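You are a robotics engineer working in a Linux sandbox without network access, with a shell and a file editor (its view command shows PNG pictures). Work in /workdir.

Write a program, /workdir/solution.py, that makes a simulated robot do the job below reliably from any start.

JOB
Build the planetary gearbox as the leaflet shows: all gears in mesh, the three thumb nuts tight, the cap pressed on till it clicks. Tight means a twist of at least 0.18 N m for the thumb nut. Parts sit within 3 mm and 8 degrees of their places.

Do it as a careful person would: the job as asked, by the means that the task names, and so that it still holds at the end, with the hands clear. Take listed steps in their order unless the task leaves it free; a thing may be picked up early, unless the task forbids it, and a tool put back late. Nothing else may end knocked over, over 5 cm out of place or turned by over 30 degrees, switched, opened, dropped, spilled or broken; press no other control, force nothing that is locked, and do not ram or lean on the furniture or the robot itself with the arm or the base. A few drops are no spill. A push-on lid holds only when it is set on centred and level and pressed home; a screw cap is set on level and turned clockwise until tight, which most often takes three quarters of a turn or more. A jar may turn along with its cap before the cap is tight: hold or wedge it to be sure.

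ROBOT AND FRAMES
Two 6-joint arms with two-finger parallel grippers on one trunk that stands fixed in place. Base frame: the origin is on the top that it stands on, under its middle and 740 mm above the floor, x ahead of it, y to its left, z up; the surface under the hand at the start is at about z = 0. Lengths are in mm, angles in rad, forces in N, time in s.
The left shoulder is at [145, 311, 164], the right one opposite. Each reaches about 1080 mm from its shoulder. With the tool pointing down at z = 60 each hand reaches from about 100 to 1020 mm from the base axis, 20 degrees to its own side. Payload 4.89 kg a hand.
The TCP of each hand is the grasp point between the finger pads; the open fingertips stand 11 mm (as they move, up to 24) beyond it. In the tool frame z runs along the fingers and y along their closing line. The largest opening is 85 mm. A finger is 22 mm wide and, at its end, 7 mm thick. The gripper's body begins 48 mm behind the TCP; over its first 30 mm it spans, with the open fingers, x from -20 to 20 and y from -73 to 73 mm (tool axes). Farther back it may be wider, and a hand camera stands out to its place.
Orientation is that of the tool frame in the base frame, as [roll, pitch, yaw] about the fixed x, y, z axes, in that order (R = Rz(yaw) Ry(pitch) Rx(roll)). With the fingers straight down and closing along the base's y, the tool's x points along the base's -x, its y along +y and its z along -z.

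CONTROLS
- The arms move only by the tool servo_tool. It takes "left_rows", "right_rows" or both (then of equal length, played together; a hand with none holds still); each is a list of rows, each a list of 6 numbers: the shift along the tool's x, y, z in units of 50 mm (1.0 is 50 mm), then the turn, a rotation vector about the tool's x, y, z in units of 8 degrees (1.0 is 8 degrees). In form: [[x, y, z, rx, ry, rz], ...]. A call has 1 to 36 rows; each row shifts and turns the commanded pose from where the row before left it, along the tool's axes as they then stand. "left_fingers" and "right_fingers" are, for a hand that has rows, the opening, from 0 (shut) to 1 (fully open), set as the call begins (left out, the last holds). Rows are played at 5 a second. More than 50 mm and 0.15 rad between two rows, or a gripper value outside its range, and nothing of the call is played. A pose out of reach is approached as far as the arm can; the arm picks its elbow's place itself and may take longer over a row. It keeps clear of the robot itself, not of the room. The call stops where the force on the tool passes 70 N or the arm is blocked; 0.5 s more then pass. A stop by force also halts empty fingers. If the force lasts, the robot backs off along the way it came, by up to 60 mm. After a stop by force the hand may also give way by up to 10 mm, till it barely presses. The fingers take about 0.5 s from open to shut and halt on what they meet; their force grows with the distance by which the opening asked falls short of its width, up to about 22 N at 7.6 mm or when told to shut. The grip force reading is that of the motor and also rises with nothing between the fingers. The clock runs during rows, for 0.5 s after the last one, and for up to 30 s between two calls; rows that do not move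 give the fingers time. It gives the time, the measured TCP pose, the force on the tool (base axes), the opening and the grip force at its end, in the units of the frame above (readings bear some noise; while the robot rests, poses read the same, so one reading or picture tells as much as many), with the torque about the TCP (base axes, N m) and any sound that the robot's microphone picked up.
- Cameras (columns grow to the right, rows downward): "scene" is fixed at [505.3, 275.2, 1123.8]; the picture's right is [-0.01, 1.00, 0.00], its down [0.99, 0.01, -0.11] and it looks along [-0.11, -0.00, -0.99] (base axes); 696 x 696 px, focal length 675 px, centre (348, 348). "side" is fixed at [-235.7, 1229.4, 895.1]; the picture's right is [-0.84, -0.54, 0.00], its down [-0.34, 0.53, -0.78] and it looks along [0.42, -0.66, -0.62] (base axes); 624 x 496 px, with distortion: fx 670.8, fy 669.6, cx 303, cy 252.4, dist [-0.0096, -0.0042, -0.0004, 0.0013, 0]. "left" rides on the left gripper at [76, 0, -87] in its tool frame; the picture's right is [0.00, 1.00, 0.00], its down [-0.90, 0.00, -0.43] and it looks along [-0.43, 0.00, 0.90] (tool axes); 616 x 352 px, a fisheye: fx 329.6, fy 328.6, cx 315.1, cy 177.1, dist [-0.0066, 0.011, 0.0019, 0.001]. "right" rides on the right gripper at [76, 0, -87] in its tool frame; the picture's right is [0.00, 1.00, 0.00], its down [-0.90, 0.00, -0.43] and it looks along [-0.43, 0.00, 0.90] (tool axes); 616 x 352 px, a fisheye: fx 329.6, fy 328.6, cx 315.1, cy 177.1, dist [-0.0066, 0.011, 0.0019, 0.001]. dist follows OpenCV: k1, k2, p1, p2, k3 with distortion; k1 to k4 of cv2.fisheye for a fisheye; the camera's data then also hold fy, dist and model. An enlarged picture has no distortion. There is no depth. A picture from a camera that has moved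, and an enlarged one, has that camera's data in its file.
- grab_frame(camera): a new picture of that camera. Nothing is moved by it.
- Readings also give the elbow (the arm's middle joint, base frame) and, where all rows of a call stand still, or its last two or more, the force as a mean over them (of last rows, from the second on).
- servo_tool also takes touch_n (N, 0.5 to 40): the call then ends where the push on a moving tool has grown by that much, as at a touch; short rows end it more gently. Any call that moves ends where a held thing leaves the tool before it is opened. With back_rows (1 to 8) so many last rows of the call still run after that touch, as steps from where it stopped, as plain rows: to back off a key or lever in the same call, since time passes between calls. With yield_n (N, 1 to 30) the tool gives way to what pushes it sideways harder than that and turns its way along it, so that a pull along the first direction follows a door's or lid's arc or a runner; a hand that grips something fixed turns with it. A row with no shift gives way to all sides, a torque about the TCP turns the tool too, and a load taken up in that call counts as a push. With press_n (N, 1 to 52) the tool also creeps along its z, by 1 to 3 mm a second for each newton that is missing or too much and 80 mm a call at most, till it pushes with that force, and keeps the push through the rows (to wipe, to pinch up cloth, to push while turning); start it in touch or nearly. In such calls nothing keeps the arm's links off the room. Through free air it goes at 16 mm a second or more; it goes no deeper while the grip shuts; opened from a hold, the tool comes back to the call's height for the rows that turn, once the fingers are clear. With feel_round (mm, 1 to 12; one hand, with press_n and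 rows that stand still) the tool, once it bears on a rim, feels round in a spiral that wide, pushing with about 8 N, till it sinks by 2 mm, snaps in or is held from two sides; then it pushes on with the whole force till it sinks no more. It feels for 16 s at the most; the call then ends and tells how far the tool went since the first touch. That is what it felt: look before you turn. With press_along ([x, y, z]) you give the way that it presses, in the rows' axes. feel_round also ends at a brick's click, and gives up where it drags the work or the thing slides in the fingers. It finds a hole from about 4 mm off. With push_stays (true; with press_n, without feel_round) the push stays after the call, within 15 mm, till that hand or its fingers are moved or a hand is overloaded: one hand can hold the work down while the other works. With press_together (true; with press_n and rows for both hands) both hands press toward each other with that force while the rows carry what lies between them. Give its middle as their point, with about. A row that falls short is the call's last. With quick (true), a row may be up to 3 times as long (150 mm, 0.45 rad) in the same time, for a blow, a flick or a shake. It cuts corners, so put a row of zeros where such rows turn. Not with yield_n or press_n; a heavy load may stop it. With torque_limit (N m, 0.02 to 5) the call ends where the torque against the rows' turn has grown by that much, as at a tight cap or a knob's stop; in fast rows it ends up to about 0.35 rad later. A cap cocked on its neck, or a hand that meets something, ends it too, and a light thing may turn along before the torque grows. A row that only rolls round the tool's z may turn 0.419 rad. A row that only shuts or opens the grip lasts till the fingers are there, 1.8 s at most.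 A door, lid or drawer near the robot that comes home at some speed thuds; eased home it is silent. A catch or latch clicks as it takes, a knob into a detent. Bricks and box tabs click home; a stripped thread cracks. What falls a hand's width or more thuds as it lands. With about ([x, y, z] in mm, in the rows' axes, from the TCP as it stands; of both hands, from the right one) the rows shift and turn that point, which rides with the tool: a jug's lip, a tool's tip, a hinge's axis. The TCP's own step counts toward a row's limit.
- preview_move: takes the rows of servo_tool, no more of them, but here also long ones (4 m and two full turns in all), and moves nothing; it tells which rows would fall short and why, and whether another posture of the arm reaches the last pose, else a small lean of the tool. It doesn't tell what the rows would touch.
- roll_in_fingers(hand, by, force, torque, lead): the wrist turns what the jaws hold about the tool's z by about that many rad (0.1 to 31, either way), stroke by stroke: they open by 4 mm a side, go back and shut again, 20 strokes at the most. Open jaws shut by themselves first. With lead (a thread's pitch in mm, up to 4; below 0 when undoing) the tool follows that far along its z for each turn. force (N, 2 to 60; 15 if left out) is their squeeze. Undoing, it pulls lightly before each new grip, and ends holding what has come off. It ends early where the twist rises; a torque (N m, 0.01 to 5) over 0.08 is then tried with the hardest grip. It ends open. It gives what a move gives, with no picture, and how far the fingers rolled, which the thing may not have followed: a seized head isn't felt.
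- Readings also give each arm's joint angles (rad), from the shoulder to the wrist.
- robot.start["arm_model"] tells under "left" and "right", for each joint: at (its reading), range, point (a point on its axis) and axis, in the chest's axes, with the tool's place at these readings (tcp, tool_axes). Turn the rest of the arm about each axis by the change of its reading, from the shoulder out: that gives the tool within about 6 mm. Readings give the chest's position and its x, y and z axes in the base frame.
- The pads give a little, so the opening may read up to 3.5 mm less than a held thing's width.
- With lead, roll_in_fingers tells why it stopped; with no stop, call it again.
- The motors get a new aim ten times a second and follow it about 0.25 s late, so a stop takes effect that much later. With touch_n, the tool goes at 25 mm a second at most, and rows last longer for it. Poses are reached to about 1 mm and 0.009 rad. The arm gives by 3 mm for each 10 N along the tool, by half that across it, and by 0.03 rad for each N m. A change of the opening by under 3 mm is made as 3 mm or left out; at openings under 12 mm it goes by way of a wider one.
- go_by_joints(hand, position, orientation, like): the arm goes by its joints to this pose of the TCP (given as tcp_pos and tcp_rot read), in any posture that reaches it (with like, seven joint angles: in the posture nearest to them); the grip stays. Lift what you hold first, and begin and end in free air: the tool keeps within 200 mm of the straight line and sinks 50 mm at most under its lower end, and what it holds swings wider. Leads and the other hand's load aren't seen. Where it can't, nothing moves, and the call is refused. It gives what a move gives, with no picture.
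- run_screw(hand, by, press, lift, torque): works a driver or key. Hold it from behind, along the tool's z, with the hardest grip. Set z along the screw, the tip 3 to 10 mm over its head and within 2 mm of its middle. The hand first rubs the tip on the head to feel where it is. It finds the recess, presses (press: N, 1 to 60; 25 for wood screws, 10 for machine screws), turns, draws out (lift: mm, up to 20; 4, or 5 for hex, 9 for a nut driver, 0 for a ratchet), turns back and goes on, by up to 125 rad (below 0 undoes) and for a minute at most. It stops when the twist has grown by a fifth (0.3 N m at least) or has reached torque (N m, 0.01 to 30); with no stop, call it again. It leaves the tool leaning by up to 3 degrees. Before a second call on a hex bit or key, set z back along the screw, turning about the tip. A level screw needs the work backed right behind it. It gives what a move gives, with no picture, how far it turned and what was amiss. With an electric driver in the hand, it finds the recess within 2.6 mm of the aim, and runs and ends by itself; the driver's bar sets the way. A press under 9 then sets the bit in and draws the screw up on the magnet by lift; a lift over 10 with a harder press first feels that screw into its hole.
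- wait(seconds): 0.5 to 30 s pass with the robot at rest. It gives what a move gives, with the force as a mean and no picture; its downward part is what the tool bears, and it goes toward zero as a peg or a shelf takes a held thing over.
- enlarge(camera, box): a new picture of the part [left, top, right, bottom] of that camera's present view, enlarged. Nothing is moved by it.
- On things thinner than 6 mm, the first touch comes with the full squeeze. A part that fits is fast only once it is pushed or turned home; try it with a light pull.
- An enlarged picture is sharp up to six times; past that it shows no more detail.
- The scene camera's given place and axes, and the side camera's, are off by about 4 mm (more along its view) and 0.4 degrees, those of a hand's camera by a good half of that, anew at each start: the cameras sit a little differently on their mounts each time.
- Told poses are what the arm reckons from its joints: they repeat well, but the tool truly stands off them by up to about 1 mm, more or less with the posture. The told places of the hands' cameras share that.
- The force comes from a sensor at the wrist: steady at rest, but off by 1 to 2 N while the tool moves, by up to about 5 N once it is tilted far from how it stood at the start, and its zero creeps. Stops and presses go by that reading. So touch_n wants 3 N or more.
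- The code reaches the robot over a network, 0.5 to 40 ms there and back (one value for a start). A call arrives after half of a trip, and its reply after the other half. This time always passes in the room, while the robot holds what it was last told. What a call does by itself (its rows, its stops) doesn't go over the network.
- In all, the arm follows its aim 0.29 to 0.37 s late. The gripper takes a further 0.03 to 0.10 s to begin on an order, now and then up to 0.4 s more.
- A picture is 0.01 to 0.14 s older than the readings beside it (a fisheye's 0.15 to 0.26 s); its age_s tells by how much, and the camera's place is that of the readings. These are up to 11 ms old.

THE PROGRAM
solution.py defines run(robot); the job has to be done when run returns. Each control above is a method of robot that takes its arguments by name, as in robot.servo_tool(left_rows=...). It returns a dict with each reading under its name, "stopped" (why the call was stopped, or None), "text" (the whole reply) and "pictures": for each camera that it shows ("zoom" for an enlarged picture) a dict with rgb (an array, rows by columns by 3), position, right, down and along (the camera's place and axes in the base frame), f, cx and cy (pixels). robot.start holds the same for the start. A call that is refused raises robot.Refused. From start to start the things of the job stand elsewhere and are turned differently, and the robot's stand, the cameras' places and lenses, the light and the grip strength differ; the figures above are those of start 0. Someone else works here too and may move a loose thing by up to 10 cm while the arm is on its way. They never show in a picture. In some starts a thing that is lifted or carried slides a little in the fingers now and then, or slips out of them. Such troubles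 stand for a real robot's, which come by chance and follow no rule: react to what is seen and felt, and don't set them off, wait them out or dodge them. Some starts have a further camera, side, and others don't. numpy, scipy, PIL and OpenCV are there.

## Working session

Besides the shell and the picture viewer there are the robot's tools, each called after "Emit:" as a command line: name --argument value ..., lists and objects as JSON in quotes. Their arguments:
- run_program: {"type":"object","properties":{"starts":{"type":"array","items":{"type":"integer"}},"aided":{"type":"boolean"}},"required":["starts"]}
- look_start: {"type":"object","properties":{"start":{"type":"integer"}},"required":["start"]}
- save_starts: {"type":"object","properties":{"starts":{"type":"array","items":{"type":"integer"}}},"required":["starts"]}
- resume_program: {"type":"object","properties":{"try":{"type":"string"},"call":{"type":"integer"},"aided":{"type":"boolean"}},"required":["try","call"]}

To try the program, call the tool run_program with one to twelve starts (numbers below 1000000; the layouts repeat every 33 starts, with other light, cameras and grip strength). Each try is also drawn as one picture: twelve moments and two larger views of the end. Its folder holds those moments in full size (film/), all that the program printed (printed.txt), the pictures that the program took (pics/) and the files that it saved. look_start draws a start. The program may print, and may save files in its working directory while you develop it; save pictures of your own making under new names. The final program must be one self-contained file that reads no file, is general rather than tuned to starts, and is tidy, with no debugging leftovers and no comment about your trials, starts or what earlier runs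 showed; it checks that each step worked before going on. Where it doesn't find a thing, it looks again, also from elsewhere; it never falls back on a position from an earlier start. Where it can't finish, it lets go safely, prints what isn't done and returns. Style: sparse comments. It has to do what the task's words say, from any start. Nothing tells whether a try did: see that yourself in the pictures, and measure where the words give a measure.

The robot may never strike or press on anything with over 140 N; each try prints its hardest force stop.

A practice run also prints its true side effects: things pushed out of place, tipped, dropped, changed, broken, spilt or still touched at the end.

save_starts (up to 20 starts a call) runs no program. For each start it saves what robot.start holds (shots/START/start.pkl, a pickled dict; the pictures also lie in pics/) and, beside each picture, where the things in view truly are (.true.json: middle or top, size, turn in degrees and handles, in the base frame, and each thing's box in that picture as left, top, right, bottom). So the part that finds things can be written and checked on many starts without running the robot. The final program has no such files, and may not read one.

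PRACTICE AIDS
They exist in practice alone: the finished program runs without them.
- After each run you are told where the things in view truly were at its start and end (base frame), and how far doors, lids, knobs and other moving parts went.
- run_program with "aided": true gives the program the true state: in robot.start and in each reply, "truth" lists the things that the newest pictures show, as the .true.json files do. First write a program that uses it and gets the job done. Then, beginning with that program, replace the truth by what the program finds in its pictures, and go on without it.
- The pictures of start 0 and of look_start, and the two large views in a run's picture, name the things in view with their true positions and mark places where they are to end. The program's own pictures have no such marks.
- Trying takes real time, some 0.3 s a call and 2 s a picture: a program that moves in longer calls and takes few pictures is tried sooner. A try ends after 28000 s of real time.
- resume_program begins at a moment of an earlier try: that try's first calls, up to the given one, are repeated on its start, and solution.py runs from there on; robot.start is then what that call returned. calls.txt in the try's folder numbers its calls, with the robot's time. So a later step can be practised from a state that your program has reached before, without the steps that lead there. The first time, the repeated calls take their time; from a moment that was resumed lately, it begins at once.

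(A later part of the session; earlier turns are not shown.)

Emit:
run_program --starts '[133,134,135,136,137,138,139,140,141,142,143,144]'

```text
start 133: the program ran to its end; ended at 1165 s after 642 calls; force stops 1, the hardest at 70 N; side effects: none; picture: runs/032_start133/film.png
truly, at the start (base frame, mm): gearbox base middle [325.0, 91.0, 54.0], turned -89.0 degrees; ring gear middle [255.0, 263.0, 12.0], turned -93.0 degrees; ring gear middle [258.0, 452.0, 12.0], turned -27.0 degrees; output carrier middle [119.0, 181.0, 24.0], turned -164.0 degrees; middle carrier middle [173.0, -52.0, 20.0], turned -150.0 degrees; planet gear middle [369.0, -137.0, 9.0], turned 149.0 degrees; planet gear middle [444.0, 83.0, 9.0], turned 175.0 degrees; planet gear middle [470.0, -140.0, 9.0], turned -58.0 degrees; planet gear middle [440.0, -260.0, 9.0], turned 110.0 degrees; planet gear middle [280.0, -264.0, 9.0], turned -44.0 degrees; planet gear middle [306.0, -99.0, 9.0], turned -163.0 degrees; sun gear middle [159.0, -150.0, 28.0], turned -136.0 degrees; gearbox lid middle [429.0, 353.0, 8.0], turned -7.0 degrees; ball bearing middle [560.0, 377.0, 4.0], turned -59.0 degrees; ball bearing middle [519.0, 172.0, 4.0], turned -17.0 degrees; gearbox crank middle [592.0, -141.0, 16.0], turned -73.0 degrees
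truly, at the end (base frame, mm): gearbox base middle [324.0, 90.0, 54.0], turned -90.0 degrees; ring gear middle [316.0, 84.0, 59.0], turned 150.0 degrees; ring gear middle [326.0, 89.0, 83.0], turned -90.0 degrees; output carrier middle [312.0, 90.0, 45.0], turned -90.0 degrees; middle carrier middle [323.0, 83.0, 72.0], turned 29.0 degrees; planet gear middle [334.0, 63.0, 85.0], turned -134.0 degrees; planet gear middle [290.0, 90.0, 61.0], turned 135.0 degrees; planet gear middle [290.0, 90.0, 85.0], turned 76.0 degrees; planet gear middle [334.0, 115.0, 61.0], turned -43.0 degrees; planet gear middle [335.0, 115.0, 85.0], turned 167.0 degrees; planet gear middle [334.0, 64.0, 61.0], turned 74.0 degrees; sun gear middle [320.0, 89.0, 104.0], turned 147.0 degrees; gearbox lid middle [316.0, 83.0, 102.0], turned 150.0 degrees; ball bearing middle [319.0, 89.0, 109.0], turned 63.0 degrees; ball bearing middle [319.0, 90.0, 43.0], turned 57.0 degrees; gearbox crank middle [319.0, 73.0, 128.0], turned -93.0 degrees

start 134: the program ran to its end; ended at 1348 s after 733 calls; force stops 0; side effects: none; picture: runs/032_start134/film.png
truly, at the start (base frame, mm): gearbox base middle [329.0, 64.0, 54.0], turned -83.0 degrees; ring gear middle [249.0, 267.0, 12.0], turned -85.0 degrees; ring gear middle [228.0, 445.0, 12.0], turned 124.0 degrees; output carrier middle [96.0, 46.0, 24.0], turned -82.0 degrees; middle carrier middle [238.0, -226.0, 20.0], turned 166.0 degrees; planet gear middle [203.0, -138.0, 9.0], turned 104.0 degrees; planet gear middle [185.0, 56.0, 9.0], turned -78.0 degrees; planet gear middle [456.0, 93.0, 9.0], turned -70.0 degrees; planet gear middle [476.0, 188.0, 9.0], turned -149.0 degrees; planet gear middle [257.0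, -339.0, 9.0], turned 131.0 degrees; planet gear middle [432.0, -211.0, 9.0], turned -140.0 degrees; sun gear middle [338.0, -298.0, 28.0], turned 157.0 degrees; gearbox lid middle [417.0, 312.0, 8.0], turned -24.0 degrees; ball bearing middle [561.0, 462.0, 4.0], turned -110.0 degrees; ball bearing middle [453.0, 485.0, 4.0], turned 109.0 degrees; gearbox crank middle [275.0, -105.0, 16.0], turned 108.0 degrees
truly, at the end (base frame, mm): gearbox base middle [327.0, 64.0, 54.0], turned -84.0 degrees; ring gear middle [320.0, 58.0, 59.0], turned 156.0 degrees; ring gear middle [320.0, 58.0, 83.0], turned 156.0 degrees; output carrier middle [315.0, 63.0, 45.0], turned -84.0 degrees; middle carrier middle [315.0, 63.0, 72.0], turned -83.0 degrees; planet gear middle [340.0, 40.0, 61.0], turned 170.0 degrees; planet gear middle [293.0, 61.0, 61.0], turned -100.0 degrees; planet gear middle [293.0, 60.0, 85.0], turned 76.0 degrees; planet gear middle [335.0, 92.0, 61.0], turned -130.0 degrees; planet gear middle [334.0, 92.0, 85.0], turned -163.0 degrees; planet gear middle [341.0, 40.0, 85.0], turned 107.0 degrees; sun gear middle [322.0, 64.0, 104.0], turned -16.0 degrees; gearbox lid middle [320.0, 58.0, 102.0], turned 156.0 degrees; ball bearing middle [322.0, 64.0, 109.0], turned 32.0 degrees; ball bearing middle [322.0, 64.0, 43.0], turned 115.0 degrees; gearbox crank middle [327.0, 48.0, 128.0], turned -75.0 degrees

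start 135: the program ran to its end; ended at 1433 s after 751 calls; force stops 0; side effects: none; picture: runs/032_start135/film.png
truly, at the start (base frame, mm): gearbox base middle [410.0, -6.0, 54.0], turned 21.0 degrees; ring gear middle [145.0, 111.0, 12.0], turned 33.0 degrees; ring gear middle [365.0, 326.0, 12.0], turned 153.0 degrees; output carrier middle [467.0, -175.0, 24.0], turned 60.0 degrees; middle carrier middle [357.0, -288.0, 20.0], turned 101.0 degrees; planet gear middle [254.0, -112.0, 9.0], turned -74.0 degrees; planet gear middle [108.0, -132.0, 9.0], turned -84.0 degrees; planet gear middle [38.0, -213.0, 9.0], turned 125.0 degrees; planet gear middle [430.0, -275.0, 9.0], turned -103.0 degrees; planet gear middle [165.0, -246.0, 9.0], turned 31.0 degrees; planet gear middle [245.0, -24.0, 9.0], turned -32.0 degrees; sun gear middle [260.0, -170.0, 28.0], turned 106.0 degrees; gearbox lid middle [629.0, 354.0, 8.0], turned -109.0 degrees; ball bearing middle [433.0, 183.0, 4.0], turned 71.0 degrees; ball bearing middle [318.0, 190.0, 4.0], turned -84.0 degrees; gearbox crank middle [229.0, -339.0, 16.0], turned -152.0 degrees
truly, at the end (base frame, mm): gearbox base middle [409.0, -7.0, 54.0], turned 21.0 degrees; ring gear middle [409.0, -5.0, 83.0], turned 21.0 degrees; ring gear middle [407.0, -17.0, 59.0], turned 141.0 degrees; output carrier middle [404.0, -10.0, 45.0], turned -98.0 degrees; middle carrier middle [414.0, -18.0, 72.0], turned 23.0 degrees; planet gear middle [430.0, 12.0, 61.0], turned 96.0 degrees; planet gear middle [423.0, -39.0, 61.0], turned 5.0 degrees; planet gear middle [381.0, -7.0, 85.0], turned -86.0 degrees; planet gear middle [382.0, -7.0, 61.0], turned -144.0 degrees; planet gear middle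 [423.0, -38.0, 85.0], turned -57.0 degrees; planet gear middle [429.0, 13.0, 85.0], turned -177.0 degrees; sun gear middle [412.0, -11.0, 104.0], turned -92.0 degrees; gearbox lid middle [418.0, -13.0, 102.0], turned -99.0 degrees; ball bearing middle [412.0, -11.0, 109.0], turned -116.0 degrees; ball bearing middle [411.0, -11.0, 43.0], turned 92.0 degrees; gearbox crank middle [426.0, -3.0, 128.0], turned 28.0 degrees

start 136: the program ran to its end; ended at 1460 s after 866 calls; force stops 0; side effects: none; picture: runs/032_start136/film.png
truly, at the start (base frame, mm): gearbox base middle [317.0, 18.0, 54.0], turned -92.0 degrees; ring gear middle [182.0, 213.0, 12.0], turned -153.0 degrees; ring gear middle [256.0, 408.0, 12.0], turned -164.0 degrees; output carrier middle [421.0, 166.0, 24.0], turned 60.0 degrees; middle carrier middle [434.0, -182.0, 20.0], turned -174.0 degrees; planet gear middle [436.0, 62.0, 9.0], turned -79.0 degrees; planet gear middle [323.0, -343.0, 9.0], turned 175.0 degrees; planet gear middle [461.0, -68.0, 9.0], turned -25.0 degrees; planet gear middle [244.0, -222.0, 9.0], turned 126.0 degrees; planet gear middle [323.0, -186.0, 9.0], turned -20.0 degrees; planet gear middle [530.0, -195.0, 9.0], turned 3.0 degrees; sun gear middle [81.0, -152.0, 28.0], turned 62.0 degrees; gearbox lid middle [414.0, 294.0, 8.0], turned 89.0 degrees; ball bearing middle [380.0, 421.0, 4.0], turned -55.0 degrees; ball bearing middle [552.0, 360.0, 4.0], turned 152.0 degrees; gearbox crank middle [168.0, -366.0, 16.0], turned -109.0 degrees
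truly, at the end (base frame, mm): gearbox base middle [325.0, 24.0, 54.0], turned -90.0 degrees; ring gear middle [327.0, 24.0, 59.0], turned -89.0 degrees; ring gear middle [327.0, 24.0, 83.0], turned -90.0 degrees; output carrier middle [324.0, 17.0, 45.0], turned 31.0 degrees; middle carrier middle [313.0, 23.0, 72.0], turned -89.0 degrees; planet gear middle [290.0, 22.0, 85.0], turned -108.0 degrees; planet gear middle [335.0, 50.0, 61.0], turned -164.0 degrees; planet gear middle [334.0, 49.0, 85.0], turned 164.0 degrees; planet gear middle [290.0, 23.0, 61.0], turned -105.0 degrees; planet gear middle [335.0, -2.0, 61.0], turned 45.0 degrees; planet gear middle [336.0, -2.0, 85.0], turned -75.0 degrees; sun gear middle [320.0, 23.0, 104.0], turned -145.0 degrees; gearbox lid middle [326.0, 23.0, 102.0], turned -90.0 degrees; ball bearing middle [320.0, 23.0, 109.0], turned 135.0 degrees; ball bearing middle [320.0, 24.0, 43.0], turned -27.0 degrees; gearbox crank middle [321.0, 7.0, 128.0], turned -86.0 degrees

start 137: the program ran to its end; ended at 1281 s after 681 calls; force stops 0; side effects: none; picture: runs/032_start137/film.png
truly, at the start (base frame, mm): gearbox base middle [270.0, 50.0, 54.0], turned -90.0 degrees; ring gear middle [199.0, 220.0, 12.0], turned 26.0 degrees; ring gear middle [258.0, 408.0, 12.0], turned -32.0 degrees; output carrier middle [118.0, 67.0, 24.0], turned -94.0 degrees; middle carrier middle [324.0, -237.0, 20.0], turned -89.0 degrees; planet gear middle [327.0, -312.0, 9.0], turned -12.0 degrees; planet gear middle [89.0, -18.0, 9.0], turned 149.0 degrees; planet gear middle [265.0, -330.0, 9.0], turned 40.0 degrees; planet gear middle [385.0, 114.0, 9.0], turned -67.0 degrees; planet gear middle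 [161.0, -77.0, 9.0], turned -77.0 degrees; planet gear middle [193.0, -198.0, 9.0], turned 130.0 degrees; sun gear middle [285.0, -427.0, 28.0], turned 77.0 degrees; gearbox lid middle [375.0, 263.0, 8.0], turned 0.0 degrees; ball bearing middle [513.0, 469.0, 4.0], turned 6.0 degrees; ball bearing middle [489.0, 407.0, 4.0], turned 28.0 degrees; gearbox crank middle [275.0, -69.0, 16.0], turned -163.0 degrees
truly, at the end (base frame, mm): gearbox base middle [270.0, 49.0, 54.0], turned -91.0 degrees; ring gear middle [262.0, 44.0, 59.0], turned 149.0 degrees; ring gear middle [272.0, 50.0, 83.0], turned -91.0 degrees; output carrier middle [258.0, 50.0, 45.0], turned -90.0 degrees; middle carrier middle [270.0, 56.0, 72.0], turned 147.0 degrees; planet gear middle [236.0, 50.0, 61.0], turned -45.0 degrees; planet gear middle [279.0, 23.0, 85.0], turned -73.0 degrees; planet gear middle [236.0, 51.0, 85.0], turned 16.0 degrees; planet gear middle [281.0, 75.0, 61.0], turned 136.0 degrees; planet gear middle [280.0, 24.0, 61.0], turned 14.0 degrees; planet gear middle [282.0, 75.0, 85.0], turned -40.0 degrees; sun gear middle [266.0, 49.0, 104.0], turned 142.0 degrees; gearbox lid middle [262.0, 44.0, 102.0], turned 149.0 degrees; ball bearing middle [266.0, 49.0, 109.0], turned 92.0 degrees; ball bearing middle [265.0, 50.0, 43.0], turned 88.0 degrees; gearbox crank middle [264.0, 33.0, 128.0], turned -98.0 degrees

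start 138: the program ran to its end; ended at 1210 s after 643 calls; force stops 0; side effects: none; picture: runs/032_start138/film.png
truly, at the start (base frame, mm): gearbox base middle [312.0, -97.0, 54.0], turned 94.0 degrees; ring gear middle [143.0, 33.0, 12.0], turned -3.0 degrees; ring gear middle [620.0, 226.0, 12.0], turned -97.0 degrees; output carrier middle [396.0, -296.0, 24.0], turned 176.0 degrees; middle carrier middle [404.0, -579.0, 20.0], turned 107.0 degrees; planet gear middle [173.0, -104.0, 9.0], turned -119.0 degrees; planet gear middle [364.0, -381.0, 9.0], turned 8.0 degrees; planet gear middle [225.0, -230.0, 9.0], turned -138.0 degrees; planet gear middle [445.0, -414.0, 9.0], turned 92.0 degrees; planet gear middle [297.0, -390.0, 9.0], turned -60.0 degrees; planet gear middle [540.0, -453.0, 9.0], turned -118.0 degrees; sun gear middle [302.0, -272.0, 28.0], turned 112.0 degrees; gearbox lid middle [354.0, 93.0, 8.0], turned -43.0 degrees; ball bearing middle [244.0, 280.0, 4.0], turned -161.0 degrees; ball bearing middle [265.0, 221.0, 4.0], turned -95.0 degrees; gearbox crank middle [471.0, -358.0, 16.0], turned -175.0 degrees
truly, at the end (base frame, mm): gearbox base middle [312.0, -97.0, 54.0], turned 93.0 degrees; ring gear middle [320.0, -91.0, 59.0], turned -27.0 degrees; ring gear middle [319.0, -91.0, 83.0], turned -26.0 degrees; output carrier middle [324.0, -96.0, 45.0], turned 93.0 degrees; middle carrier middle [313.0, -91.0, 72.0], turned -149.0 degrees; planet gear middle [300.0, -72.0, 61.0], turned -11.0 degrees; planet gear middle [346.0, -95.0, 61.0], turned 170.0 degrees; planet gear middle [347.0, -97.0, 85.0], turned -155.0 degrees; planet gear middle [303.0, -123.0, 61.0], turned -40.0 degrees; planet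 gear middle [301.0, -72.0, 85.0], turned -126.0 degrees; planet gear middle [302.0, -124.0, 85.0], turned -68.0 degrees; sun gear middle [317.0, -97.0, 104.0], turned 22.0 degrees; gearbox lid middle [320.0, -103.0, 102.0], turned -146.0 degrees; ball bearing middle [317.0, -97.0, 109.0], turned -102.0 degrees; ball bearing middle [317.0, -97.0, 43.0], turned 147.0 degrees; gearbox crank middle [319.0, -82.0, 128.0], turned 82.0 degrees

start 139: the program ran to its end; ended at 1276 s after 668 calls; force stops 0; side effects: none; picture: runs/032_start139/film.png
truly, at the start (base frame, mm): gearbox base middle [374.0, 18.0, 54.0], turned -77.0 degrees; ring gear middle [170.0, 184.0, 12.0], turned -10.0 degrees; ring gear middle [303.0, 355.0, 12.0], turned 166.0 degrees; output carrier middle [588.0, -298.0, 24.0], turned -23.0 degrees; middle carrier middle [312.0, -420.0, 20.0], turned -83.0 degrees; planet gear middle [401.0, -260.0, 9.0], turned -165.0 degrees; planet gear middle [179.0, 52.0, 9.0], turned 114.0 degrees; planet gear middle [104.0, -68.0, 9.0], turned -4.0 degrees; planet gear middle [224.0, -156.0, 9.0], turned 165.0 degrees; planet gear middle [453.0, -396.0, 9.0], turned -58.0 degrees; planet gear middle [232.0, -95.0, 9.0], turned 117.0 degrees; sun gear middle [192.0, -286.0, 28.0], turned 117.0 degrees; gearbox lid middle [574.0, 344.0, 8.0], turned 149.0 degrees; ball bearing middle [436.0, 201.0, 4.0], turned -55.0 degrees; ball bearing middle [296.0, 176.0, 4.0], turned 113.0 degrees; gearbox crank middle [40.0, -129.0, 16.0], turned -121.0 degrees
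truly, at the end (base frame, mm): gearbox base middle [373.0, 20.0, 54.0], turned -79.0 degrees; ring gear middle [365.0, 13.0, 83.0], turned 161.0 degrees; ring gear middle [363.0, 24.0, 59.0], turned 41.0 degrees; output carrier middle [370.0, 26.0, 45.0], turned 159.0 degrees; middle carrier middle [360.0, 19.0, 72.0], turned -86.0 degrees; planet gear middle [338.0, 17.0, 85.0], turned 159.0 degrees; planet gear middle [378.0, 47.0, 61.0], turned 150.0 degrees; planet gear middle [338.0, 15.0, 61.0], turned 90.0 degrees; planet gear middle [387.0, -4.0, 61.0], turned 59.0 degrees; planet gear middle [385.0, -5.0, 85.0], turned 69.0 degrees; planet gear middle [381.0, 46.0, 85.0], turned 100.0 degrees; sun gear middle [368.0, 19.0, 104.0], turned 104.0 degrees; gearbox lid middle [363.0, 24.0, 102.0], turned 41.0 degrees; ball bearing middle [368.0, 19.0, 109.0], turned -44.0 degrees; ball bearing middle [368.0, 19.0, 43.0], turned 14.0 degrees; gearbox crank middle [372.0, 3.0, 128.0], turned -75.0 degrees

start 140: the program ran to its end; ended at 1309 s after 689 calls; force stops 0; side effects: none; picture: runs/032_start140/film.png
truly, at the start (base frame, mm): gearbox base middle [216.0, -38.0, 54.0], turned -85.0 degrees; ring gear middle [192.0, 135.0, 12.0], turned -90.0 degrees; ring gear middle [0.0, 228.0, 12.0], turned 173.0 degrees; output carrier middle [213.0, -333.0, 24.0], turned 94.0 degrees; middle carrier middle [332.0, -286.0, 20.0], turned -107.0 degrees; planet gear middle [186.0, -205.0, 9.0], turned -5.0 degrees; planet gear middle [287.0, -513.0, 9.0], turned -82.0 degrees; planet gear middle [218.0, -459.0, 9.0], turned -98.0 degrees; planet gear middle [64.0, 102.0, 9.0], turned 153.0 degrees; planet gear middle [251.0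, -156.0, 9.0], turned -123.0 degrees; planet gear middle [55.0, -166.0, 9.0], turned 63.0 degrees; sun gear middle [408.0, -175.0, 28.0], turned -137.0 degrees; gearbox lid middle [366.0, 185.0, 8.0], turned -5.0 degrees; ball bearing middle [319.0, 366.0, 4.0], turned -120.0 degrees; ball bearing middle [435.0, 325.0, 4.0], turned 140.0 degrees; gearbox crank middle [99.0, -297.0, 16.0], turned -38.0 degrees
truly, at the end (base frame, mm): gearbox base middle [217.0, -37.0, 54.0], turned -86.0 degrees; ring gear middle [209.0, -44.0, 59.0], turned 154.0 degrees; ring gear middle [209.0, -32.0, 83.0], turned 34.0 degrees; output carrier middle [216.0, -31.0, 45.0], turned 154.0 degrees; middle carrier middle [205.0, -38.0, 72.0], turned -84.0 degrees; planet gear middle [225.0, -10.0, 85.0], turned -165.0 degrees; planet gear middle [183.0, -40.0, 85.0], turned -134.0 degrees; planet gear middle [230.0, -62.0, 85.0], turned -13.0 degrees; planet gear middle [229.0, -62.0, 61.0], turned -102.0 degrees; planet gear middle [183.0, -40.0, 61.0], turned 170.0 degrees; planet gear middle [225.0, -11.0, 61.0], turned -72.0 degrees; sun gear middle [212.0, -38.0, 104.0], turned -139.0 degrees; gearbox lid middle [209.0, -32.0, 102.0], turned 34.0 degrees; ball bearing middle [213.0, -38.0, 109.0], turned -131.0 degrees; ball bearing middle [212.0, -38.0, 43.0], turned -127.0 degrees; gearbox crank middle [216.0, -54.0, 128.0], turned -79.0 degrees

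start 141: the program ran to its end; ended at 1288 s after 664 calls; force stops 0; side effects: none; picture: runs/032_start141/film.png
truly, at the start (base frame, mm): gearbox base middle [311.0, 199.0, 54.0], turned -93.0 degrees; ring gear middle [216.0, 376.0, 12.0], turned 9.0 degrees; ring gear middle [189.0, 559.0, 12.0], turned 132.0 degrees; output carrier middle [481.0, 7.0, 24.0], turned 114.0 degrees; middle carrier middle [474.0, 107.0, 20.0], turned 10.0 degrees; planet gear middle [273.0, 53.0, 9.0], turned 105.0 degrees; planet gear middle [155.0, 202.0, 9.0], turned 164.0 degrees; planet gear middle [285.0, -119.0, 9.0], turned -98.0 degrees; planet gear middle [358.0, -29.0, 9.0], turned -110.0 degrees; planet gear middle [131.0, 116.0, 9.0], turned 81.0 degrees; planet gear middle [406.0, -112.0, 9.0], turned 152.0 degrees; sun gear middle [512.0, -96.0, 28.0], turned -116.0 degrees; gearbox lid middle [393.0, 420.0, 8.0], turned -66.0 degrees; ball bearing middle [386.0, 567.0, 4.0], turned 51.0 degrees; ball bearing middle [633.0, 474.0, 4.0], turned -121.0 degrees; gearbox crank middle [165.0, -82.0, 16.0], turned -150.0 degrees
truly, at the end (base frame, mm): gearbox base middle [311.0, 199.0, 54.0], turned -94.0 degrees; ring gear middle [312.0, 199.0, 59.0], turned -94.0 degrees; ring gear middle [312.0, 199.0, 83.0], turned -94.0 degrees; output carrier middle [310.0, 205.0, 45.0], turned 145.0 degrees; middle carrier middle [310.0, 205.0, 72.0], turned 146.0 degrees; planet gear middle [318.0, 172.0, 61.0], turned -168.0 degrees; planet gear middle [322.0, 224.0, 85.0], turned 12.0 degrees; planet gear middle [276.0, 201.0, 85.0], turned -140.0 degrees; planet gear middle [323.0, 224.0, 61.0], turned 100.0 degrees; planet gear middle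 [276.0, 202.0, 61.0], turned -139.0 degrees; planet gear middle [318.0, 172.0, 85.0], turned 73.0 degrees; sun gear middle [306.0, 199.0, 104.0], turned -156.0 degrees; gearbox lid middle [301.0, 194.0, 102.0], turned 146.0 degrees; ball bearing middle [306.0, 199.0, 43.0], turned -135.0 degrees; ball bearing middle [306.0, 199.0, 109.0], turned -79.0 degrees; gearbox crank middle [304.0, 183.0, 128.0], turned -97.0 degrees

start 142: the program ran to its end; ended at 1253 s after 654 calls; force stops 0; side effects: none; picture: runs/032_start142/film.png
truly, at the start (base frame, mm): gearbox base middle [320.0, 298.0, 54.0], turned -91.0 degrees; ring gear middle [292.0, 485.0, 12.0], turned -90.0 degrees; ring gear middle [127.0, 640.0, 12.0], turned 29.0 degrees; output carrier middle [165.0, 277.0, 24.0], turned -140.0 degrees; middle carrier middle [346.0, -139.0, 20.0], turned -173.0 degrees; planet gear middle [433.0, 7.0, 9.0], turned -9.0 degrees; planet gear middle [274.0, 156.0, 9.0], turned 92.0 degrees; planet gear middle [64.0, -68.0, 9.0], turned -146.0 degrees; planet gear middle [295.0, 79.0, 9.0], turned -146.0 degrees; planet gear middle [206.0, -155.0, 9.0], turned 170.0 degrees; planet gear middle [201.0, 146.0, 9.0], turned -16.0 degrees; sun gear middle [552.0, -50.0, 28.0], turned -176.0 degrees; gearbox lid middle [448.0, 521.0, 8.0], turned -30.0 degrees; ball bearing middle [181.0, 444.0, 4.0], turned -19.0 degrees; ball bearing middle [405.0, 684.0, 4.0], turned 120.0 degrees; gearbox crank middle [446.0, 207.0, 16.0], turned -34.0 degrees
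truly, at the end (base frame, mm): gearbox base middle [320.0, 301.0, 54.0], turned -92.0 degrees; ring gear middle [312.0, 307.0, 59.0], turned 28.0 degrees; ring gear middle [311.0, 296.0, 83.0], turned 148.0 degrees; output carrier middle [319.0, 295.0, 45.0], turned 29.0 degrees; middle carrier middle [308.0, 301.0, 72.0], turned -89.0 degrees; planet gear middle [331.0, 276.0, 85.0], turned 67.0 degrees; planet gear middle [331.0, 327.0, 61.0], turned -49.0 degrees; planet gear middle [286.0, 300.0, 85.0], turned 96.0 degrees; planet gear middle [286.0, 301.0, 61.0], turned 11.0 degrees; planet gear middle [329.0, 327.0, 85.0], turned -142.0 degrees; planet gear middle [330.0, 275.0, 61.0], turned 72.0 degrees; sun gear middle [315.0, 301.0, 104.0], turned 101.0 degrees; gearbox lid middle [312.0, 307.0, 102.0], turned 28.0 degrees; ball bearing middle [316.0, 301.0, 109.0], turned 158.0 degrees; ball bearing middle [315.0, 301.0, 43.0], turned -94.0 degrees; gearbox crank middle [318.0, 286.0, 128.0], turned -80.0 degrees

start 143: the program ran to its end; ended at 1328 s after 674 calls; force stops 0; side effects: none; picture: runs/032_start143/film.png
truly, at the start (base frame, mm): gearbox base middle [167.0, -37.0, 54.0], turned -7.0 degrees; ring gear middle [259.0, 123.0, 12.0], turned -91.0 degrees; ring gear middle [205.0, 289.0, 12.0], turned -35.0 degrees; output carrier middle [314.0, -168.0, 29.0], turned -150.0 degrees; middle carrier middle [484.0, -419.0, 20.0], turned -178.0 degrees; planet gear middle [436.0, -184.0, 9.0], turned 94.0 degrees; planet gear middle [193.0, -352.0, 9.0], turned -59.0 degrees; planet gear middle [336.0, -494.0, 9.0], turned -148.0 degrees; planet gear middle [412.0, -362.0, 9.0], turned 94.0 degrees; planet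 gear middle [24.0, -242.0, 9.0], turned -39.0 degrees; planet gear middle [152.0, -530.0, 9.0], turned -58.0 degrees; sun gear middle [45.0, -146.0, 28.0], turned 123.0 degrees; gearbox lid middle [354.0, -21.0, 8.0], turned 87.0 degrees; ball bearing middle [366.0, 316.0, 4.0], turned 144.0 degrees; ball bearing middle [419.0, 242.0, 4.0], turned -39.0 degrees; gearbox crank middle [205.0, -259.0, 16.0], turned 86.0 degrees
truly, at the end (base frame, mm): gearbox base middle [167.0, -35.0, 54.0], turned -6.0 degrees; ring gear middle [160.0, -43.0, 59.0], turned 114.0 degrees; ring gear middle [171.0, -44.0, 83.0], turned -126.0 degrees; output carrier middle [173.0, -37.0, 45.0], turned 114.0 degrees; middle carrier middle [166.0, -47.0, 72.0], turned -5.0 degrees; planet gear middle [163.0, -69.0, 61.0], turned 127.0 degrees; planet gear middle [193.0, -27.0, 85.0], turned 126.0 degrees; planet gear middle [194.0, -28.0, 61.0], turned -141.0 degrees; planet gear middle [143.0, -22.0, 61.0], turned 38.0 degrees; planet gear middle [164.0, -69.0, 85.0], turned 5.0 degrees; planet gear middle [142.0, -23.0, 85.0], turned 68.0 degrees; sun gear middle [167.0, -39.0, 104.0], turned 118.0 degrees; gearbox lid middle [172.0, -43.0, 102.0], turned -127.0 degrees; ball bearing middle [166.0, -39.0, 109.0], turned 108.0 degrees; ball bearing middle [166.0, -40.0, 43.0], turned 102.0 degrees; gearbox crank middle [183.0, -39.0, 128.0], turned 1.0 degrees

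start 144: the program ran to its end; ended at 1200 s after 627 calls; force stops 0; side effects: none; picture: runs/032_start144/film.png
truly, at the start (base frame, mm): gearbox base middle [242.0, 178.0, 54.0], turned -89.0 degrees; ring gear middle [517.0, 431.0, 12.0], turned -165.0 degrees; ring gear middle [313.0, 457.0, 12.0], turned -41.0 degrees; output carrier middle [368.0, -50.0, 30.0], turned -90.0 degrees; middle carrier middle [458.0, -235.0, 20.0], turned 80.0 degrees; planet gear middle [248.0, -246.0, 9.0], turned 153.0 degrees; planet gear middle [329.0, -368.0, 9.0], turned 46.0 degrees; planet gear middle [408.0, -327.0, 9.0], turned 16.0 degrees; planet gear middle [135.0, -120.0, 9.0], turned -124.0 degrees; planet gear middle [360.0, -149.0, 9.0], turned 16.0 degrees; planet gear middle [135.0, -254.0, 9.0], turned -169.0 degrees; sun gear middle [270.0, -59.0, 28.0], turned -78.0 degrees; gearbox lid middle [407.0, 123.0, 8.0], turned 100.0 degrees; ball bearing middle [399.0, 234.0, 4.0], turned -146.0 degrees; ball bearing middle [482.0, 308.0, 4.0], turned 57.0 degrees; gearbox crank middle [226.0, -365.0, 16.0], turned -63.0 degrees
truly, at the end (base frame, mm): gearbox base middle [244.0, 179.0, 54.0], turned -89.0 degrees; ring gear middle [235.0, 185.0, 83.0], turned 31.0 degrees; ring gear middle [235.0, 173.0, 59.0], turned 151.0 degrees; output carrier middle [243.0, 186.0, 45.0], turned 150.0 degrees; middle carrier middle [232.0, 179.0, 72.0], turned -90.0 degrees; planet gear middle [209.0, 179.0, 85.0], turned 139.0 degrees; planet gear middle [209.0, 179.0, 61.0], turned 15.0 degrees; planet gear middle [254.0, 153.0, 85.0], turned 109.0 degrees; planet gear middle [254.0, 153.0, 61.0], turned -15.0 degrees; planet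 gear middle [254.0, 205.0, 61.0], turned -132.0 degrees; planet gear middle [254.0, 205.0, 85.0], turned 50.0 degrees; sun gear middle [239.0, 179.0, 104.0], turned 24.0 degrees; gearbox lid middle [236.0, 173.0, 102.0], turned 150.0 degrees; ball bearing middle [239.0, 179.0, 43.0], turned 79.0 degrees; ball bearing middle [239.0, 179.0, 109.0], turned 131.0 degrees; gearbox crank middle [237.0, 162.0, 128.0], turned -97.0 degrees
```

```bash
cd /workdir; cmp solution.py final_a.py && echo same; wc -c runs/032_*/printed.txt | tail -1; ls runs/032_start136; ls runs/032_start136/pics | tail -6; sed -n '1,3p;200,204p' runs/032_start136/calls.txt | cut -c1-260; for d in runs/032_*; do echo $d left_tool=$(grep -c "left the tool" $d/calls.txt) snap=$(grep -c snap $d/calls.txt) pics=$(ls $d/pics | wc -l); done
```

```text
same
0 total
calls.txt
film
film.png
pics
printed.txt
solution.py
914_zoom.json
914_zoom.png
925_zoom.json
925_zoom.png
926_zoom.json
926_zoom.png
1 1.5 s servo_tool
2 2.9 s servo_tool
3 7.1 s servo_tool
200 328.9 s servo_tool
201 331.1 s servo_tool
202 331.1 s enlarge
203 331.4 s enlarge
204 338.6 s servo_tool
runs/032_start133 left_tool=0 snap=0 pics=458
runs/032_start134 left_tool=0 snap=0 pics=500
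runs/032_start135 left_tool=0 snap=0 pics=520
runs/032_start136 left_tool=0 snap=0 pics=544
runs/032_start137 left_tool=0 snap=0 pics=488
runs/032_start138 left_tool=0 snap=0 pics=444
runs/032_start139 left_tool=0 snap=0 pics=474
runs/032_start140 left_tool=0 snap=0 pics=474
runs/032_start141 left_tool=0 snap=0 pics=464
runs/032_start142 left_tool=0 snap=0 pics=456
runs/032_start143 left_tool=0 snap=0 pics=472
runs/032_start144 left_tool=0 snap=0 pics=448
```

```bash
cd /workdir && cat > t_end.py <<'EOF'
import glob,sys,os
from PIL import Image, ImageDraw
W=Image.new('RGB',(4*330,3*330))
for k,d in enumerate(sorted(glob.glob(f'runs/{sys.argv[1]}_*'))):
    p=sorted(glob.glob(d+'/pics/*zoom.png'),key=lambda f:int(os.path.basename(f).split('_')[0]))
    i=Image.open(p[-2]).convert('RGB').resize((330,330),Image.LANCZOS)
    ImageDraw.Draw(i).text((3,3),d[-3:],fill='magenta',font_size=16,stroke_width=1,stroke_fill='black')
    W.paste(i,(330*(k%4),330*(k//4)))
W.save('view/end.png')
EOF
python3 t_end.py 032
```

```text
(no output)
```

View /workdir/view/end.png

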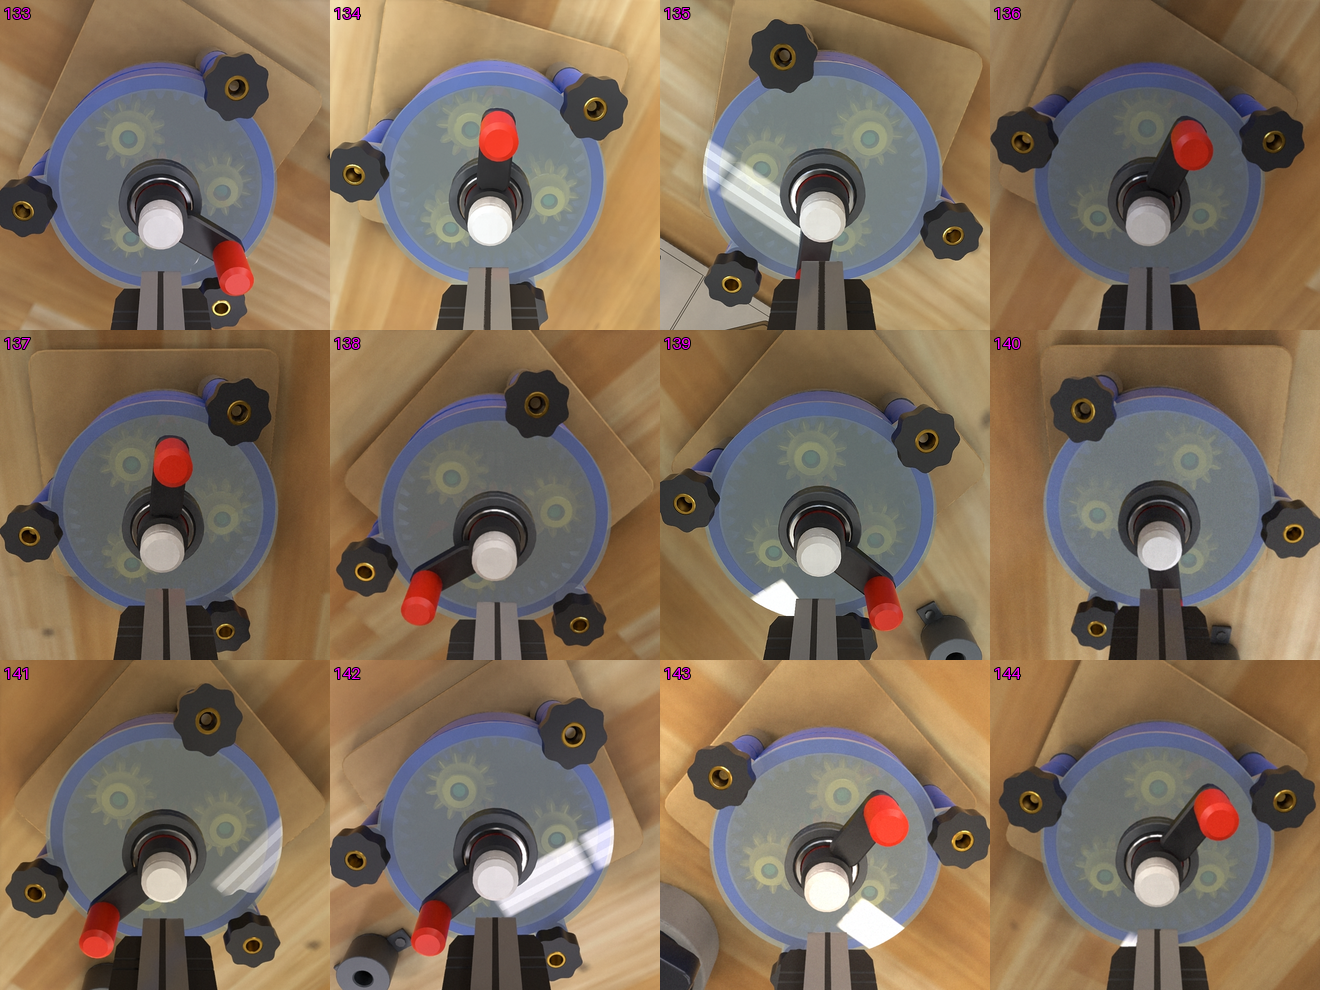

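```bash
cd /workdir && cmp solution.py final_a.py && echo same; cat > t_end2.py <<'EOF'
import glob,os,json
import numpy as np
from PIL import Image, ImageDraw
def pics(s): return sorted(glob.glob(f'runs/032_start{s}/pics/*zoom.png'),key=lambda f:int(os.path.basename(f).split('_')[0]))
S=130
W=Image.new('RGB',(10*S,5*S))
for r,s in enumerate((134,136,139,143,144)):
    p=pics(s)
    sel=[]
    for f in p[-45:]:
        a=np.asarray(Image.open(f).convert('RGB').resize((64,64))).astype(int)
        blue=((a[...,2]-a[...,0])>30).mean(); wood=((a[...,0]-a[...,2])>30).mean()
        if blue>0.03 and 0.25<wood<0.6: sel.append(f)
    for k,f in enumerate(sel[-10:]):
        i=Image.open(f).convert('RGB').resize((S,S),Image.LANCZOS)
        ImageDraw.Draw(i).text((2,2),f'{s} {os.path.basename(f)[:3]}',fill='magenta',font_size=11,stroke_width=1,stroke_fill='black')
        W.paste(i,(S*k,S*r))
W.save('view/end2.png')
p=pics(136)[60:]
S=84; C=18
W=Image.new('RGB',(C*S,((len(p)+C-1)//C)*S))
for k,f in enumerate(p):
    i=Image.open(f).convert('RGB').resize((S,S),Image.LANCZOS)
    ImageDraw.Draw(i).text((1,1),os.path.basename(f)[:3],fill='magenta',font_size=10,stroke_width=1,stroke_fill='black')
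    W.paste(i,(S*(k%C),S*(k//C)))
W.save('view/all136.png')
EOF
python3 t_end2.py
```

```text
same
```

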